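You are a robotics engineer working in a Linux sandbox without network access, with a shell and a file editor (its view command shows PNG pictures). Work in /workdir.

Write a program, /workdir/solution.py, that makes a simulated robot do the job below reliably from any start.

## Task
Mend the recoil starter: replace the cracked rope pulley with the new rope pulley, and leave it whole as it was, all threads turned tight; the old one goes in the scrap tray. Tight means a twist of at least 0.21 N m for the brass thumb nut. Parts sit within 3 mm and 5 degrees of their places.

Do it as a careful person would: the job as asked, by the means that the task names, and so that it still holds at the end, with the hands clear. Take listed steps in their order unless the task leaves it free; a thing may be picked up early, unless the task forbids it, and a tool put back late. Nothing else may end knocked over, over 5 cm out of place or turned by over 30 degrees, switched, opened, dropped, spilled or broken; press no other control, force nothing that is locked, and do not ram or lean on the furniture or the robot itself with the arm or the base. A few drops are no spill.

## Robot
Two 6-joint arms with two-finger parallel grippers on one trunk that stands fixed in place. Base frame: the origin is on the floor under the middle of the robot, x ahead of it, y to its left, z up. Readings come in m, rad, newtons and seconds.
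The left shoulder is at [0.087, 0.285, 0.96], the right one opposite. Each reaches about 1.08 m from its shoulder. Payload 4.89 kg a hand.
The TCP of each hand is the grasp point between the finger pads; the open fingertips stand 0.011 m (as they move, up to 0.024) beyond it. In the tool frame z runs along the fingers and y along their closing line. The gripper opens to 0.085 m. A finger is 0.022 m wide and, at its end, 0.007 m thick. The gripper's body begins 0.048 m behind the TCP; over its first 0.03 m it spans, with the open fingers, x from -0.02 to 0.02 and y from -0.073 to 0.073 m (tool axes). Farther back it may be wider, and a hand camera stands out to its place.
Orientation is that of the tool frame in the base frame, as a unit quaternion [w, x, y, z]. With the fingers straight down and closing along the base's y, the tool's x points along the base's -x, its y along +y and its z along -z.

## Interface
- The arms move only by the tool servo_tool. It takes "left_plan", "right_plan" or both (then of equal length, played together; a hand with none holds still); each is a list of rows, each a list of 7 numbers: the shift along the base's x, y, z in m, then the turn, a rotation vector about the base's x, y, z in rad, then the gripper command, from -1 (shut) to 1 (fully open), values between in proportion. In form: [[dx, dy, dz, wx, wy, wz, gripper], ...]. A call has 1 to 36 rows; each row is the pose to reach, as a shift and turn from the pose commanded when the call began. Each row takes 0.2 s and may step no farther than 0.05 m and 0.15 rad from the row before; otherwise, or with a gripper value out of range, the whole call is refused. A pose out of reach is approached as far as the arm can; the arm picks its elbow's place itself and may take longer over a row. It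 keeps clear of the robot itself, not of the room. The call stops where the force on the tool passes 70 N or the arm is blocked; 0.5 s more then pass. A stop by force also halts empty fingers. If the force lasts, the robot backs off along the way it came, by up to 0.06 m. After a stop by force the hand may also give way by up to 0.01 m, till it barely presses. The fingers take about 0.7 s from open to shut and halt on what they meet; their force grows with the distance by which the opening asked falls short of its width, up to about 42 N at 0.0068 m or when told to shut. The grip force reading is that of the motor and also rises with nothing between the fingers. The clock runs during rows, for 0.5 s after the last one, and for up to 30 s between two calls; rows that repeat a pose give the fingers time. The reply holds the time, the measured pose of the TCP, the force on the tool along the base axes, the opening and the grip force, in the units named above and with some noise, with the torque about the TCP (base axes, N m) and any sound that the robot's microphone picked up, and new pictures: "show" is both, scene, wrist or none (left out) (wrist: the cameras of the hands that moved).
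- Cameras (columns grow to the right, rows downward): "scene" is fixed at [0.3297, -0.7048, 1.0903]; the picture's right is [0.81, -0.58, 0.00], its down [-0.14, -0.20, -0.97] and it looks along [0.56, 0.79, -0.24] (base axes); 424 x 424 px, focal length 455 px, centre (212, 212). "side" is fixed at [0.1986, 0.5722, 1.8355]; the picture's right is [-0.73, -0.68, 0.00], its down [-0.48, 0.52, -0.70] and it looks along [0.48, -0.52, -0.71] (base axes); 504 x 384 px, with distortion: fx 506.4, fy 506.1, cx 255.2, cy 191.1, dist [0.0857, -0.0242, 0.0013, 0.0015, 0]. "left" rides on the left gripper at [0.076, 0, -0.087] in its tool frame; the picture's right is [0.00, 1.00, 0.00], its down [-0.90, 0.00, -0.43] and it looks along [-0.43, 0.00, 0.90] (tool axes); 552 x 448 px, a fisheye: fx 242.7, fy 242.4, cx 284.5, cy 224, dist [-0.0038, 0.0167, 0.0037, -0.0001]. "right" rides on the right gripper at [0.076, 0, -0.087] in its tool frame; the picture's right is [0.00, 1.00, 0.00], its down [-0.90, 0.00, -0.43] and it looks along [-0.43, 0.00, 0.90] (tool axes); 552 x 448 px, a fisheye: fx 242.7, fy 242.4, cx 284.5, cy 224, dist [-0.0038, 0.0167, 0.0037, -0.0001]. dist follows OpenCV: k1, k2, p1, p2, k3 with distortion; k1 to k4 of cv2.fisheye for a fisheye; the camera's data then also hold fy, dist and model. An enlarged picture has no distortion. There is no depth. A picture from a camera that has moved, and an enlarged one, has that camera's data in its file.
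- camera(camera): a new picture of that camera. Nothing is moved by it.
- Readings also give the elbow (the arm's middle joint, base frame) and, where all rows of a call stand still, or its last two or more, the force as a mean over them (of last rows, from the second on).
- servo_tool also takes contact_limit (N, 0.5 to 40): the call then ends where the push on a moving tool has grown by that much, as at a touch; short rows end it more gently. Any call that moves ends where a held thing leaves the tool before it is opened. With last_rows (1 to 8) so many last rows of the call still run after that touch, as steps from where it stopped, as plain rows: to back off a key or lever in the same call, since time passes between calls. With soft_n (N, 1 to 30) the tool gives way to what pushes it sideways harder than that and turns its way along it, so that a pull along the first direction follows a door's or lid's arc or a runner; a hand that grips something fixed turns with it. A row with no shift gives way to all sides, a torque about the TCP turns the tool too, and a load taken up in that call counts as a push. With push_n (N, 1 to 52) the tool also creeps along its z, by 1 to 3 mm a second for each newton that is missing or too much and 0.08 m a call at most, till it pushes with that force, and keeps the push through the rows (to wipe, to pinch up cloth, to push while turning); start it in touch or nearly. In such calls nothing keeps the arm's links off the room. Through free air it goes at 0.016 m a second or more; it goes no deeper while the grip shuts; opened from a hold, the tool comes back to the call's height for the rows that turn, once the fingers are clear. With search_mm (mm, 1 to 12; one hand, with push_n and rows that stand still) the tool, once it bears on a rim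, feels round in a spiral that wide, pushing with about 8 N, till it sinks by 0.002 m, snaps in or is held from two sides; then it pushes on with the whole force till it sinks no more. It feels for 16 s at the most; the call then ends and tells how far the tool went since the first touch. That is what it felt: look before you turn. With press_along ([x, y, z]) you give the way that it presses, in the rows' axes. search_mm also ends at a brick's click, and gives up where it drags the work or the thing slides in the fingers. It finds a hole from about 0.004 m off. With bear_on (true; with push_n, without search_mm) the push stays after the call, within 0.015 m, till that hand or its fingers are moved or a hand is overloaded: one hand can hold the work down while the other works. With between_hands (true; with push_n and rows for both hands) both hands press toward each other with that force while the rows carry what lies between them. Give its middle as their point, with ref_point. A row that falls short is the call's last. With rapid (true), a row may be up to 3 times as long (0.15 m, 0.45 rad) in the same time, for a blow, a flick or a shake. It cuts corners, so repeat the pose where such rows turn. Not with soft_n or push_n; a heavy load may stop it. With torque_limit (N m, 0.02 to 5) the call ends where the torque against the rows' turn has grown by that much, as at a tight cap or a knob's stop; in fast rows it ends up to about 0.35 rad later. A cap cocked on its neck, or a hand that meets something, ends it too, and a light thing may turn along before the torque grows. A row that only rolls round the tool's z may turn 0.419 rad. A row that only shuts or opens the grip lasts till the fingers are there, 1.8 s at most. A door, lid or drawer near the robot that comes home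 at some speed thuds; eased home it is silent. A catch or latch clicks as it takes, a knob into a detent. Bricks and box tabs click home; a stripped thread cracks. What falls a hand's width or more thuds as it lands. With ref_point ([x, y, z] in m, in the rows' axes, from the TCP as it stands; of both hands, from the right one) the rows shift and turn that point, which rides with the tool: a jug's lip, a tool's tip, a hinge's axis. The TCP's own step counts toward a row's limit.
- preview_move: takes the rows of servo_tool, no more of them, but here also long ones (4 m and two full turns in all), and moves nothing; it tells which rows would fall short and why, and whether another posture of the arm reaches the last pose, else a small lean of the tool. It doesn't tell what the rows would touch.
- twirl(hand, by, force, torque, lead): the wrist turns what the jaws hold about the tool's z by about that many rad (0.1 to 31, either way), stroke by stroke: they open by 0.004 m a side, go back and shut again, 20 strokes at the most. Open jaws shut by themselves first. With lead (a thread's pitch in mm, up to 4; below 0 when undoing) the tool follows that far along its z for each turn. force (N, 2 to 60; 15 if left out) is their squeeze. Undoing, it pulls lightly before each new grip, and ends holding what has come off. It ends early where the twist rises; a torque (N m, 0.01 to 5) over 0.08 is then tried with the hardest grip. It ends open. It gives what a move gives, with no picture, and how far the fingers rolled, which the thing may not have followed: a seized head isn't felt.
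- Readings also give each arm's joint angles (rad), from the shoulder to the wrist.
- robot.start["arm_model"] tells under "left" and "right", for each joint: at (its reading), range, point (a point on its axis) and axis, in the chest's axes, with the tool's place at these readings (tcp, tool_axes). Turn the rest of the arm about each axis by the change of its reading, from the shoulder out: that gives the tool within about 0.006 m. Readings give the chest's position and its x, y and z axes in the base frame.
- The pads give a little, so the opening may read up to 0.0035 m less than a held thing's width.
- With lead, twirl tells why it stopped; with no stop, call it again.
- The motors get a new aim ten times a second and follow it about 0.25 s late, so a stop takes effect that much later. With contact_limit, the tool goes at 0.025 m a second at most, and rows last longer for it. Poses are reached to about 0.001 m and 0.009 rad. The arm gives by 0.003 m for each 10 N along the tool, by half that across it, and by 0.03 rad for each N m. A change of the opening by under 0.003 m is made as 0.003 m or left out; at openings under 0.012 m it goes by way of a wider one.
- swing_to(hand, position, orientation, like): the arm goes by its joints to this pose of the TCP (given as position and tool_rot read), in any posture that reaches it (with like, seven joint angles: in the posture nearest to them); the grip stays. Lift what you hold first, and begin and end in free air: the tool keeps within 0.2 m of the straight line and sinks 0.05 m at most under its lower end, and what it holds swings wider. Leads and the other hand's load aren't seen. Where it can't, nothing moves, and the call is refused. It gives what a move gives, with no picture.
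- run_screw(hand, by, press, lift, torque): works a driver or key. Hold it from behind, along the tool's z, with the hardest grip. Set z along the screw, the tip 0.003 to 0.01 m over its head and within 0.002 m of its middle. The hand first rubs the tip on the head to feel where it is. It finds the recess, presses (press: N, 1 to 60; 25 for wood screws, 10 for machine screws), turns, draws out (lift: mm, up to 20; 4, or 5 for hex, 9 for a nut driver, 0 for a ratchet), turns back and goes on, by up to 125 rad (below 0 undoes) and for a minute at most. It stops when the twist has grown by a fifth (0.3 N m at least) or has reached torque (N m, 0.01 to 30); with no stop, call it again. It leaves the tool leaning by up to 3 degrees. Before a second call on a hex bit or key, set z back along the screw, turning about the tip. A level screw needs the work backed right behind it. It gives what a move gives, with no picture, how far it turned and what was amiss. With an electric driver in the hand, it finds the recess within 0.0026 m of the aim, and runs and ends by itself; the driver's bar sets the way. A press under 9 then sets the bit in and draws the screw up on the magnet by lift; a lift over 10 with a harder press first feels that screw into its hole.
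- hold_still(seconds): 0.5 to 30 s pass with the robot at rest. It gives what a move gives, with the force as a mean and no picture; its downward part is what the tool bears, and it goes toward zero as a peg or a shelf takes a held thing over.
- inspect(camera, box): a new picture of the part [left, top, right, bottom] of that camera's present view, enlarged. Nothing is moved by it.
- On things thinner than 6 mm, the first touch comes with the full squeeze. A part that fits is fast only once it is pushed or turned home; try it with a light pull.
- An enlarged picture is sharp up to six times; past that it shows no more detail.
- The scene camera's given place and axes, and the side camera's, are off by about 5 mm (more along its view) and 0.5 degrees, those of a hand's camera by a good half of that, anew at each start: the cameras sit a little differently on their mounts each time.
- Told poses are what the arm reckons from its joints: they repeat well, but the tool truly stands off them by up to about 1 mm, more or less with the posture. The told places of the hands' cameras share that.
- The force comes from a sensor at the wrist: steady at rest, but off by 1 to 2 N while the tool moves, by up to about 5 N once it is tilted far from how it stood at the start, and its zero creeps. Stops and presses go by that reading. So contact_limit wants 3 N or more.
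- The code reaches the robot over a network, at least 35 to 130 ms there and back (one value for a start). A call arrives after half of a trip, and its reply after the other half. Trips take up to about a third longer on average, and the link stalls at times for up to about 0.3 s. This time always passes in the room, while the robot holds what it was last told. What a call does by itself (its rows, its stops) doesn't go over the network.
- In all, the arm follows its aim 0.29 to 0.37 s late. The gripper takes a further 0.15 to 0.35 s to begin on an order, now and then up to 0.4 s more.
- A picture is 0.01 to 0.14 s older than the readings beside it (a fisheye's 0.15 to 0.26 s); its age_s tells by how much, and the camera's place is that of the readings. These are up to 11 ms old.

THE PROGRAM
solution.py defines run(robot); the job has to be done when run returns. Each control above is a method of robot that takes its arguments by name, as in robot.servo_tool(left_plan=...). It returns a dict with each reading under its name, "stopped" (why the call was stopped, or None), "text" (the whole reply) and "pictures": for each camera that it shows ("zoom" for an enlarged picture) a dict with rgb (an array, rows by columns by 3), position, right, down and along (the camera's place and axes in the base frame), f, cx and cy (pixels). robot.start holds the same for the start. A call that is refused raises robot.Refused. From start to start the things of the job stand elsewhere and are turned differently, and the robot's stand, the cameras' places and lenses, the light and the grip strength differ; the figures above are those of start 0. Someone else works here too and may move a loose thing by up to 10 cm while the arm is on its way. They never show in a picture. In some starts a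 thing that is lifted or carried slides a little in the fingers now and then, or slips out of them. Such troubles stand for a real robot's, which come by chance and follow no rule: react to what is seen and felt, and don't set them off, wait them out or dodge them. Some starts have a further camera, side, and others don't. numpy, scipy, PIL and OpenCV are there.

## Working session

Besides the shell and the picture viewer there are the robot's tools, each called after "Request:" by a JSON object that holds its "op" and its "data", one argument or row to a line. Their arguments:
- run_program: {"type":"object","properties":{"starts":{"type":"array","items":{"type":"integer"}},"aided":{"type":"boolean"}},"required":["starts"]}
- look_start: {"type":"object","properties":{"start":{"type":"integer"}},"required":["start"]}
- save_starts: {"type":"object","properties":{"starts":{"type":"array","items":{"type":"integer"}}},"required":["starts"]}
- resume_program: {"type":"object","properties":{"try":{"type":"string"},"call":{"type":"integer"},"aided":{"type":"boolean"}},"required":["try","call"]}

Start 0 reads:
time_s: 0.0
left_position: [0.6302, 0.3975, 1.0053]
left_tool_rot: [0.0, 0.001, 1.0, 0.0]
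left_force: [0.0, 0.0, 0.0]
left_ft_torque: [0.0, 0.0, 0.0]
left_grip_width: 0.0851
left_gripper_force: 0.2
left_joint angles: [-0.199, 0.199, 0.0, 1.707, 1.908, 1.571, -0.201]
left_elbow: [0.1439, 0.4301, 1.377]
right_position: [0.5644, -0.2473, 1.0382]
right_tool_rot: [0.0, 0.0, 1.0, 0.0]
right_force: [0.0, 0.0, 0.0]
right_ft_torque: [0.0, 0.0, 0.0]
right_grip_width: 0.0851
right_gripper_force: 0.1
right_joint angles: [0.077, 0.089, 0.0, 1.747, 1.836, 1.571, 0.077]
right_elbow: [0.097, -0.4098, 1.3829]
chest position: [-0.0001, -0.0, 0.96]
chest axes: [[1.0, -0.0004, 0.0], [0.0004, 1.0, 0.0], [0.0, 0.0, 1.0]]
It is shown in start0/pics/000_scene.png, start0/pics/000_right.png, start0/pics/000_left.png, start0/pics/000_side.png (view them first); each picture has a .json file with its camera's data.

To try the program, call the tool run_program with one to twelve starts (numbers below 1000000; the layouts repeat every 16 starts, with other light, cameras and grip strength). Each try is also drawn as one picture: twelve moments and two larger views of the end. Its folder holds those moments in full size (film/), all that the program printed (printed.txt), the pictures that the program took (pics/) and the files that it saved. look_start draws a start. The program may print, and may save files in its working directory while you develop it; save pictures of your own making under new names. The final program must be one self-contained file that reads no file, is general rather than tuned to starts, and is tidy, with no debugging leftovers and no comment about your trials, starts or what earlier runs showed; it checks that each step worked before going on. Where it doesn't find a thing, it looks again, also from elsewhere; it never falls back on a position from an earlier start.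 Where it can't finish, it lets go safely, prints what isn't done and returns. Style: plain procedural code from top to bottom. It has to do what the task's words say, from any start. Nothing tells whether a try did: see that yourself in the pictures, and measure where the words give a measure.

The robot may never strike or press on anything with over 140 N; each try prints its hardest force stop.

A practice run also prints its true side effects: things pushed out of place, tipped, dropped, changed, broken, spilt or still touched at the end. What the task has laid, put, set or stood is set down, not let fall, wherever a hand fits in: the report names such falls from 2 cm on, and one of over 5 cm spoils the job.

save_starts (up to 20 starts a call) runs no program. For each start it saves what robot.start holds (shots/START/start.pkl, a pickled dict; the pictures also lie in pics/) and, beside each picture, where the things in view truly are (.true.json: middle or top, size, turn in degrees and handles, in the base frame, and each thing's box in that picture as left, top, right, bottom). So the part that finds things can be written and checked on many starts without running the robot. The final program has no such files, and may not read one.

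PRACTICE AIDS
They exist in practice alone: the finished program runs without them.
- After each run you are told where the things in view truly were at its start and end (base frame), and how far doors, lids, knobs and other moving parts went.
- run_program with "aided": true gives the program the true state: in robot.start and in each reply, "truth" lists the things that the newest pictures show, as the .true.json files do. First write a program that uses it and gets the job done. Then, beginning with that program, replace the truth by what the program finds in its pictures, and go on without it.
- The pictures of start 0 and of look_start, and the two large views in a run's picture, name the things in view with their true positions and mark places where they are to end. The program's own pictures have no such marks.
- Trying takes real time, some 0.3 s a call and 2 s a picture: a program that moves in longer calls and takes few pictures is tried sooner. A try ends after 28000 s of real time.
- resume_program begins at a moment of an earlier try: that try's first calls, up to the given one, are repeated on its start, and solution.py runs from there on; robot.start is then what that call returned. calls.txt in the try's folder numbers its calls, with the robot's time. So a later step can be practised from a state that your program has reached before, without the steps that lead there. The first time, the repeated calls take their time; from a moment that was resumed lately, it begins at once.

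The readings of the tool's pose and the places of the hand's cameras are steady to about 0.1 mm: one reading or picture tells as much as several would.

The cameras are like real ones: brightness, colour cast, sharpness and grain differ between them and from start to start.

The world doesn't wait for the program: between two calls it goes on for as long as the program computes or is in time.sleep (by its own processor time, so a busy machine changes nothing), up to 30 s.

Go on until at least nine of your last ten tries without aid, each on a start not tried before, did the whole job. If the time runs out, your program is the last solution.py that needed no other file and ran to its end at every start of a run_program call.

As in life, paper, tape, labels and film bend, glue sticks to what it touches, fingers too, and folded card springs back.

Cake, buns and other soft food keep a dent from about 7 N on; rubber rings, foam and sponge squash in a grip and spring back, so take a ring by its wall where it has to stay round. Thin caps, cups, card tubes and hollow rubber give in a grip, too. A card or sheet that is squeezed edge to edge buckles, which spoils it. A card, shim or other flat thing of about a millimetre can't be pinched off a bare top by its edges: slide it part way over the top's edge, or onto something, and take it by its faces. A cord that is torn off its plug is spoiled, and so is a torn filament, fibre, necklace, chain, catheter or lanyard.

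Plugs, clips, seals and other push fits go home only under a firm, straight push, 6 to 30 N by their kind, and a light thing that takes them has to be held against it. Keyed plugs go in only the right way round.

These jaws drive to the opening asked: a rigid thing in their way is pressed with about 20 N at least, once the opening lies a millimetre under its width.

```bash
cd /workdir; ls -laR . | head -50; cat start0/pics/*.json; nproc; free -g; python3 -c "import cv2, numpy, scipy; print(cv2.__version__, numpy.__version__, scipy.__version__)"
```

```text
.:
total 16
drwxr-xr-x  4 agent agent 4096 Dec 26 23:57 .
drwxr-xr-x 22 root  root  4096 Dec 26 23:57 ..
drwxr-xr-x  2 agent agent 4096 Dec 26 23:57 pics
drwxr-xr-x  3 agent agent 4096 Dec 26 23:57 start0

./pics:
total 8
drwxr-xr-x 2 agent agent 4096 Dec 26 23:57 .
drwxr-xr-x 4 agent agent 4096 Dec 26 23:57 ..

./start0:
total 12
drwxr-xr-x 3 agent agent 4096 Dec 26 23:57 .
drwxr-xr-x 4 agent agent 4096 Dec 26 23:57 ..
drwxr-xr-x 2 agent agent 4096 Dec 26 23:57 pics

./start0/pics:
total 1256
drwxr-xr-x 2 agent agent   4096 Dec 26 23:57 .
drwxr-xr-x 3 agent agent   4096 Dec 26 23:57 ..
-rw-r--r-- 1 agent agent    270 Jan  1  1970 000_left.json
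-rw-r--r-- 1 agent agent 332354 Jan  1  1970 000_left.png
-rw-r--r-- 1 agent agent    267 Jan  1  1970 000_right.json
-rw-r--r-- 1 agent agent 297871 Jan  1  1970 000_right.png
-rw-r--r-- 1 agent agent    198 Jan  1  1970 000_scene.json
-rw-r--r-- 1 agent agent 308814 Jan  1  1970 000_scene.png
-rw-r--r-- 1 agent agent    275 Jan  1  1970 000_side.json
-rw-r--r-- 1 agent agent 311810 Jan  1  1970 000_side.png
{"position": [0.5533, 0.3983, 1.0919], "right": [0.0013, 1.0, 0.0], "down": [0.9021, -0.0011, 0.4313], "along": [0.4313, -0.0005, -0.9021], "f": 242.7, "cx": 284.5, "cy": 224.0, "fy": 242.4, "dist": [-0.0038, 0.0167, 0.0037, -0.0001], "model": "fisheye", "age_s": 0.169}{"position": [0.4881, -0.2478, 1.1244], "right": [0.0, 1.0, 0.0001], "down": [0.9025, -0.0, 0.4306], "along": [0.4306, 0.0001, -0.9025], "f": 242.7, "cx": 284.5, "cy": 224.0, "fy": 242.4, "dist": [-0.0038, 0.0167, 0.0037, -0.0001], "model": "fisheye", "age_s": 0.213}{"position": [0.3297, -0.7048, 1.0903], "right": [0.8139, -0.581, 0.0], "down": [-0.1419, -0.1988, -0.9697], "along": [0.5634, 0.7892, -0.2443], "f": 455.2, "cx": 212.0, "cy": 212.0, "age_s": 0.111}{"position": [0.1986, 0.5722, 1.8355], "right": [-0.7321, -0.6812, 0.0], "down": [-0.4834, 0.5195, -0.7046], "along": [0.48, -0.5158, -0.7096], "f": 506.4, "cx": 255.2, "cy": 191.1, "fy": 506.1, "dist": [0.0857, -0.0242, 0.0013, 0.0015, 0], "model": "radial", "age_s": 0.109}2
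               total        used        free      shared  buff/cache   available
Mem:               3           0           3           0           0           3
Swap:              0           0           0
4.12.0 2.3.5 1.16.1
```

View /workdir/start0/pics/000_scene.png

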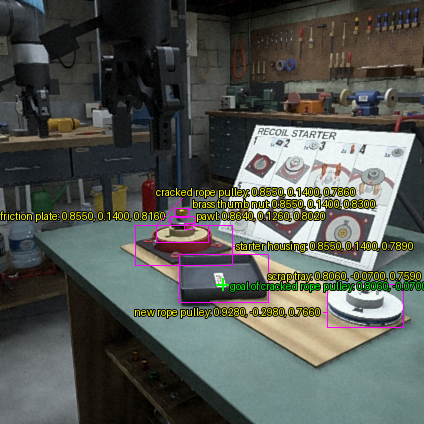

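View /workdir/start0/pics/000_right.png

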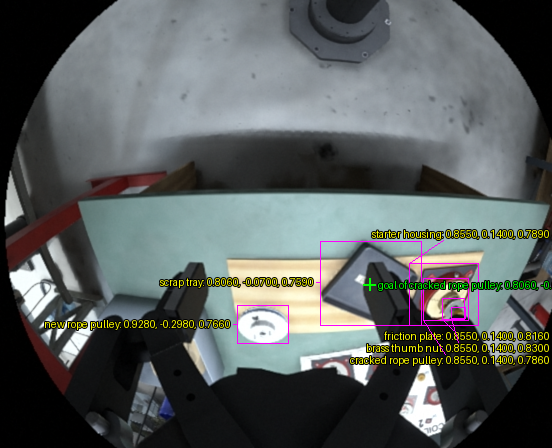

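View /workdir/start0/pics/000_left.png

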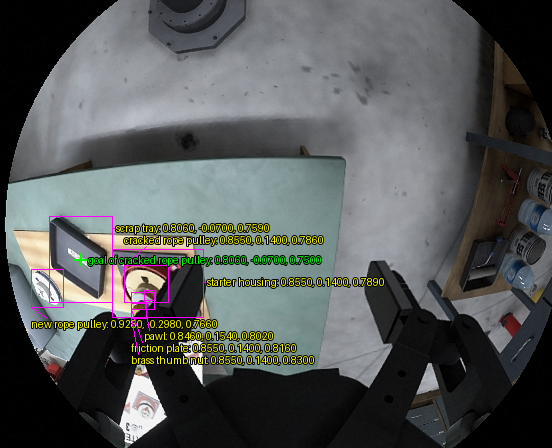

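View /workdir/start0/pics/000_side.png

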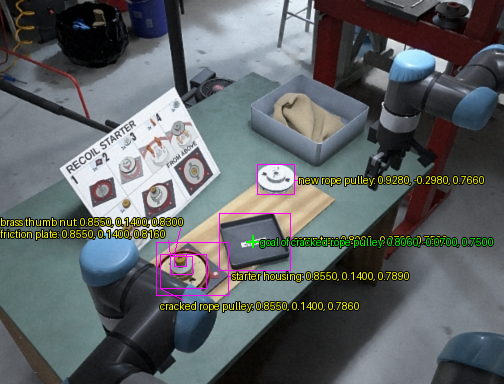

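Request:
{"op": "save_starts", "data": {
  "starts": [0,1,2,3,4,5,6,7,8,9,10,11,12,13,14,15]
}}

```text
shots/0: start.pkl, pics/000_scene.true.json, pics/000_right.true.json, pics/000_left.true.json, pics/000_side.true.json
shots/1: start.pkl, pics/000_scene.true.json, pics/000_right.true.json, pics/000_left.true.json, pics/000_side.true.json
shots/2: start.pkl, pics/000_scene.true.json, pics/000_right.true.json, pics/000_left.true.json, pics/000_side.true.json
shots/3: start.pkl, pics/000_scene.true.json, pics/000_right.true.json, pics/000_left.true.json, pics/000_side.true.json
shots/4: start.pkl, pics/000_scene.true.json, pics/000_right.true.json, pics/000_left.true.json, pics/000_side.true.json
shots/5: start.pkl, pics/000_scene.true.json, pics/000_right.true.json, pics/000_left.true.json, pics/000_side.true.json
shots/6: start.pkl, pics/000_scene.true.json, pics/000_right.true.json, pics/000_left.true.json, pics/000_side.true.json
shots/7: start.pkl, pics/000_scene.true.json, pics/000_right.true.json, pics/000_left.true.json, pics/000_side.true.json
shots/8: start.pkl, pics/000_scene.true.json, pics/000_right.true.json, pics/000_left.true.json, pics/000_side.true.json
shots/9: start.pkl, pics/000_scene.true.json, pics/000_right.true.json, pics/000_left.true.json, pics/000_side.true.json
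shots/10: start.pkl, pics/000_scene.true.json, pics/000_right.true.json, pics/000_left.true.json, pics/000_side.true.json
shots/11: start.pkl, pics/000_scene.true.json, pics/000_right.true.json, pics/000_left.true.json, pics/000_side.true.json
shots/12: start.pkl, pics/000_scene.true.json, pics/000_right.true.json, pics/000_left.true.json, pics/000_side.true.json
shots/13: start.pkl, pics/000_scene.true.json, pics/000_right.true.json, pics/000_left.true.json, pics/000_side.true.json
shots/14: start.pkl, pics/000_scene.true.json, pics/000_right.true.json, pics/000_left.true.json, pics/000_side.true.json
shots/15: start.pkl, pics/000_scene.true.json, pics/000_right.true.json, pics/000_left.true.json, pics/000_side.true.json
```

```bash
cd /workdir; cat > solution.py <<'EOF'
import numpy as np
def run(robot):
    s = robot.start
    for k,v in s.items():
        if k!='pictures': print(k, v)
    for k,v in s['pictures'].items():
        print(k, {a:b for a,b in v.items() if a!='rgb'})
    for box in ([220,115,420,280],[250,125,335,210],[320,130,405,215],[225,180,310,265],[310,190,395,275],[145,195,225,275],[325,270,405,350]):
        r = robot.inspect(camera='scene', box=box)
        print(r['text'], r['pictures']['zoom']['rgb'].shape, {a:b for a,b in r['pictures']['zoom'].items() if a!='rgb'})
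    for box in ([55,85,225,230],[150,230,230,310],[240,150,310,210]):
        r = robot.inspect(camera='side', box=box)
        print(r['text'], r['pictures']['zoom']['rgb'].shape, {a:b for a,b in r['pictures']['zoom'].items() if a!='rgb'})
EOF
```

```text
(no output)
```

Request:
{"op": "run_program", "data": {
  "starts": [0],
  "aided": true
}}

```text
start 0: the program ran to its end; ended at 1 s after 10 calls; force stops 0; side effects: none; picture: runs/002_start0/film.png
truly, at the start (base frame, m): new rope pulley middle [0.928, -0.298, 0.766], turned -67.0 degrees; pawl middle [0.864, 0.126, 0.802], turned 28.0 degrees; pawl middle [0.846, 0.154, 0.802], turned -152.0 degrees; friction plate middle [0.855, 0.14, 0.816], turned -90.0 degrees; brass thumb nut middle [0.855, 0.14, 0.83], turned -90.0 degrees; cracked rope pulley middle [0.855, 0.14, 0.786], turned -90.0 degrees; scrap top [0.806, -0.07, 0.75], turned 59.0 degrees; scrap tray middle [0.806, -0.07, 0.759], turned 59.0 degrees; starter housing middle [0.855, 0.14, 0.789], turned -90.0 degrees
truly, at the end (base frame, m): new rope pulley middle [0.928, -0.298, 0.766], turned -67.0 degrees; pawl middle [0.864, 0.126, 0.802], turned 28.0 degrees; pawl middle [0.846, 0.154, 0.802], turned -152.0 degrees; friction plate middle [0.855, 0.14, 0.816], turned -90.0 degrees; brass thumb nut middle [0.855, 0.14, 0.83], turned -90.0 degrees; cracked rope pulley middle [0.855, 0.14, 0.786], turned -90.0 degrees; scrap top [0.806, -0.07, 0.75], turned 59.0 degrees; scrap tray middle [0.806, -0.07, 0.759], turned 59.0 degrees; starter housing middle [0.855, 0.14, 0.789], turned -90.0 degrees
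, -0.1988, -0.9697]), 'along': array([ 0.5634,  0.7892, -0.2443]), 'f': 2270.6, 'cx': -189.6, 'cy': 434.0, 'age_s': 0.127}
4.99 times; it has an f, cx and cy of its own (424, 424, 3) {'position': array([ 0.3297, -0.7048,  1.0903]), 'right': array([ 0.8139, -0.581 ,  0.    ]), 'down': array([-0.1419, -0.1988, -0.9697]), 'along': array([ 0.5634,  0.7892, -0.2443]), 'f': 2270.6, 'cx': -538.7, 'cy': 409.0, 'age_s': 0.13}
4.99 times; it has an f, cx and cy of its own (424, 424, 3) {'position': array([ 0.3297, -0.7048,  1.0903]), 'right': array([ 0.8139, -0.581 ,  0.    ]), 'down': array([-0.1419, -0.1988, -0.9697]), 'along': array([ 0.5634,  0.7892, -0.2443]), 'f': 2270.6, 'cx': -64.8, 'cy': 159.6, 'age_s': 0.11}
4.99 times; it has an f, cx and cy of its own (424, 424, 3) {'position': array([ 0.3297, -0.7048,  1.0903]), 'right': array([ 0.8139, -0.581 ,  0.    ]), 'down': array([-0.1419, -0.1988, -0.9697]), 'along': array([ 0.5634,  0.7892, -0.2443]), 'f': 2270.6, 'cx': -488.8, 'cy': 109.7, 'age_s': 0.133}
5.30 times; it has an f, cx and cy of its own (424, 424, 3) {'position': array([ 0.3297, -0.7048,  1.0903]), 'right': array([ 0.8139, -0.581 ,  0.    ]), 'down': array([-0.1419, -0.1988, -0.9697]), 'along': array([ 0.5634,  0.7892, -0.2443]), 'f': 2412.5, 'cx': 355.1, 'cy': 90.1, 'age_s': 0.113}
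5.30 times; it has an f, cx and cy of its own (424, 424, 3) {'position': array([ 0.3297, -0.7048,  1.0903]), 'right': array([ 0.8139, -0.581 ,  0.    ]), 'down': array([-0.1419, -0.1988, -0.9697]), 'along': array([ 0.5634,  0.7892, -0.2443]), 'f': 2412.5, 'cx': -598.9, 'cy': -307.4, 'age_s': 0.127}
2.64 times; it has an f, cx and cy of its own (383, 504, 3) {'position': array([0.1986, 0.5722, 1.8355]), 'right': array([-0.7321, -0.6812,  0.    ]), 'down': array([-0.4834,  0.5195, -0.7046]), 'along': array([ 0.48  , -0.5158, -0.7096]), 'f': 1339.4, 'cx': 553.6, 'cy': 279.8, 'age_s': 0.138}
4.81 times; it has an f, cx and cy of its own (383, 504, 3) {'position': array([0.1986, 0.5722, 1.8355]), 'right': array([-0.7321, -0.6812,  0.    ]), 'down': array([-0.4834,  0.5195, -0.7046]), 'along': array([ 0.48  , -0.5158, -0.7096]), 'f': 2436.7, 'cx': 564.5, 'cy': -186.5, 'age_s': 0.118}
6.37 times; it has an f, cx and cy of its own (383, 504, 3) {'position': array([0.1986, 0.5722, 1.8355]), 'right': array([-0.7321, -0.6812,  0.    ]), 'down': array([-0.4834,  0.5195, -0.7046]), 'along': array([ 0.48  , -0.5158, -0.7096]), 'f': 3227.4, 'cx': 125.9, 'cy': 262.0, 'age_s': 0.121}
```

```bash
cd /workdir; ls -R runs | head -80; cat runs/002_start0/printed.txt | cut -c1-3000 | head -40; cat runs/002_start0/calls.txt; cat shots/0/pics/000_side.true.json
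```

```text
runs:
002_start0

runs/002_start0:
calls.txt
film
film.png
pics
printed.txt
solution.py

runs/002_start0/film:
00_0s.png
01_0s.png
02_0s.png
03_0s.png
04_0s.png
05_0s.png
06_1s.png
07_1s.png
08_1s.png
09_1s.png
10_1s.png
11_1s.png

runs/002_start0/pics:
000_left.json
000_left.png
000_right.json
000_right.png
000_scene.json
000_scene.png
000_side.json
000_side.png
001_zoom.json
001_zoom.png
002_zoom.json
002_zoom.png
003_zoom.json
003_zoom.png
004_zoom.json
004_zoom.png
005_zoom.json
005_zoom.png
006_zoom.json
006_zoom.png
007_zoom.json
007_zoom.png
008_zoom.json
008_zoom.png
009_zoom.json
009_zoom.png
010_zoom.json
010_zoom.png
stopped None
text time_s: 0.0
left_position: [0.6302, 0.3975, 1.0053]
left_tool_rot: [0.0, 0.001, 1.0, 0.0]
left_force: [0.0, 0.0, 0.0]
left_ft_torque: [0.0, 0.0, 0.0]
left_grip_width: 0.0851
left_gripper_force: 0.2
left_joint angles: [-0.199, 0.199, 0.0, 1.707, 1.908, 1.571, -0.201]
left_elbow: [0.1439, 0.4301, 1.377]
right_position: [0.5644, -0.2473, 1.0382]
right_tool_rot: [0.0, 0.0, 1.0, 0.0]
right_force: [0.0, 0.0, 0.0]
right_ft_torque: [0.0, 0.0, 0.0]
right_grip_width: 0.0851
right_gripper_force: 0.1
right_joint angles: [0.077, 0.089, 0.0, 1.747, 1.836, 1.571, 0.077]
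right_elbow: [0.097, -0.4098, 1.3829]
chest position: [-0.0001, -0.0, 0.96]
chest axes: [[1.0, -0.0004, 0.0], [0.0004, 1.0, 0.0], [0.0, 0.0, 1.0]]
time_s 0.0
left_position [0.6302, 0.3975, 1.0053]
left_tool_rot [0.0, 0.001, 1.0, 0.0]
left_force [0.0, 0.0, 0.0]
left_ft_torque [0.0, 0.0, 0.0]
left_grip_width 0.0851
left_gripper_force 0.2
left_joint angles [-0.199, 0.199, 0.0, 1.707, 1.908, 1.571, -0.201]
left_elbow [0.1439, 0.4301, 1.377]
right_position [0.5644, -0.2473, 1.0382]
right_tool_rot [0.0, 0.0, 1.0, 0.0]
right_force [0.0, 0.0, 0.0]
right_ft_torque [0.0, 0.0, 0.0]
right_grip_width 0.0851
right_gripper_force 0.1
right_joint angles [0.077, 0.089, 0.0, 1.747, 1.836, 1.571, 0.077]
right_elbow [0.097, -0.4098, 1.3829]
chest position [-0.0001, -0.0, 0.96]
chest axes [[1.0, -0.0004, 0.0], [0.0004, 1.0, 0.0], [0.0, 0.0, 1.0]]
truth [{'name': 'new rope pulley', 'centre': [0.928, -0.298, 0.766], 'size': [0.114, 0.114, 0.04], 'yaw': -67.0, 'tilt': 0, 'foot_top_z': [0.746, 0.786]}, {'name': 'pawl', 'centre': [0.864, 0.126, 0.802], 'size': [0.033, 0.012, 0.011], 'yaw': 28.0, 'tilt': 0, 'foot_top_z': [0.797, 0.808]}, {'name': 'pawl', 'centre': [0.846, 0.154, 0.802], 'size': [0.033, 0.012, 0.011], 'yaw': -152.0, 'tilt': 0, 'foot_top_z': [0.797, 0.808]}, {'name': 'friction plate', 'centre': [0.855, 0.14, 0.816], 'size': [0.054, 0.054, 0.014], 'yaw': -90.0, 'tilt': 0, 'foot_top_z': [0.809, 0.823]}, {'name': 'brass thumb nut', 'centre': [0.855, 0.14, 0.83], 'size': [0.028, 0.028, 0.015], 'yaw': -90.0, 'tilt': 0, 'foot_top_z': [0.823, 0.838]}, {'name': 'cracked rope pulley', 'centre': [0.855, 0.14, 0.786], 'size': [0.114, 0.114, 0.04], 'yaw': -90.0, 'tilt': 0, 'foot_top_z': [0.766, 0.806]}, {'name': 'scrap', 'top': [0.806, -0.07, 0.75], 'size': [0.154, 0.144], 'yaw': 59.0}, {'name':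 'scrap tray', 'centre': [0.806, -0.07, 0.759], 'size': [0.16, 0.15, 0.026], 'yaw': 59.0, 'tilt': 0, 'foot_top_z': [0.746, 0.772]}, {'name': 'starter housing', 'centre': [0.855, 0.14, 0.789], 'size': [0.17, 0.156, 0.086], 'yaw': -90.0, 'tilt': 0, 'foot_top_z': [0.746, 0.832]}]
1 0.1 s inspect
2 0.1 s inspect
3 0.2 s inspect
4 0.3 s inspect
5 0.4 s inspect
6 0.5 s inspect
7 0.6 s inspect
8 0.6 s inspect
9 0.7 s inspect
10 0.8 s inspect
{"time_s": 0.0, "things": [{"name": "new rope pulley", "centre": [0.928, -0.298, 0.766], "size": [0.114, 0.114, 0.04], "yaw": -67.0, "tilt": 0, "foot_top_z": [0.746, 0.786], "box": [257, 164, 294, 194]}, {"name": "pawl", "centre": [0.864, 0.126, 0.802], "size": [0.033, 0.012, 0.011], "yaw": 28.0, "tilt": 0, "foot_top_z": [0.797, 0.808]}, {"name": "pawl", "centre": [0.846, 0.154, 0.802], "size": [0.033, 0.012, 0.011], "yaw": -152.0, "tilt": 0, "foot_top_z": [0.797, 0.808]}, {"name": "friction plate", "centre": [0.855, 0.14, 0.816], "size": [0.054, 0.054, 0.014], "yaw": -90.0, "tilt": 0, "foot_top_z": [0.809, 0.823], "box": [170, 256, 192, 274]}, {"name": "brass thumb nut", "centre": [0.855, 0.14, 0.83], "size": [0.028, 0.028, 0.015], "yaw": -90.0, "tilt": 0, "foot_top_z": [0.823, 0.838], "box": [174, 254, 186, 266]}, {"name": "cracked rope pulley", "centre": [0.855, 0.14, 0.786], "size": [0.114, 0.114, 0.04], "yaw": -90.0, "tilt": 0, "foot_top_z": [0.766, 0.806], "box": [160, 254, 206, 288]}, {"name": "scrap", "top": [0.806, -0.07, 0.75], "size": [0.154, 0.144], "yaw": 59.0}, {"name": "scrap tray", "centre": [0.806, -0.07, 0.759], "size": [0.16, 0.15, 0.026], "yaw": 59.0, "tilt": 0, "foot_top_z": [0.746, 0.772], "box": [219, 213, 290, 270]}, {"name": "starter housing", "centre": [0.855, 0.14, 0.789], "size": [0.17, 0.156, 0.086], "yaw": -90.0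, "tilt": 0, "foot_top_z": [0.746, 0.832], "box": [156, 242, 228, 295]}]}
```

```bash
cd /workdir; mkdir -p tools tmp; cat > tools/mont.py <<'EOF'
import sys, cv2, numpy as np
def mont(files, out, cols=3, scale=1.0, label=True):
    ims=[cv2.imread(f) if isinstance(f,str) else f for f in files]
    ims=[cv2.resize(i,None,fx=scale,fy=scale,interpolation=cv2.INTER_CUBIC if scale>1 else cv2.INTER_AREA) for i in ims]
    h=max(i.shape[0] for i in ims); w=max(i.shape[1] for i in ims)
    rows=(len(ims)+cols-1)//cols
    M=np.zeros((rows*h,cols*w,3),np.uint8)
    for k,i in enumerate(ims):
        i=i.copy()
        if label and isinstance(files[k],str):
            p=files[k].split('/')
            cv2.putText(i,(p[1][-12:]+' ' if len(p)>2 else '')+p[-1][:-4],(3,14),0,0.45,(0,255,255),1)
        M[k//cols*h:k//cols*h+i.shape[0],k%cols*w:k%cols*w+i.shape[1]]=i
    cv2.imwrite(out,M)
if __name__=='__main__':
    mont(sys.argv[4:],sys.argv[1],int(sys.argv[2]),float(sys.argv[3]))
EOF
python3 tools/mont.py tmp/a.png 3 1.2 runs/002_start0/pics/00[2-7]_zoom.png; python3 tools/mont.py tmp/b.png 2 1.4 runs/002_start0/pics/00[189]_zoom.png runs/002_start0/pics/010_zoom.png
```

```text
(no output)
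```

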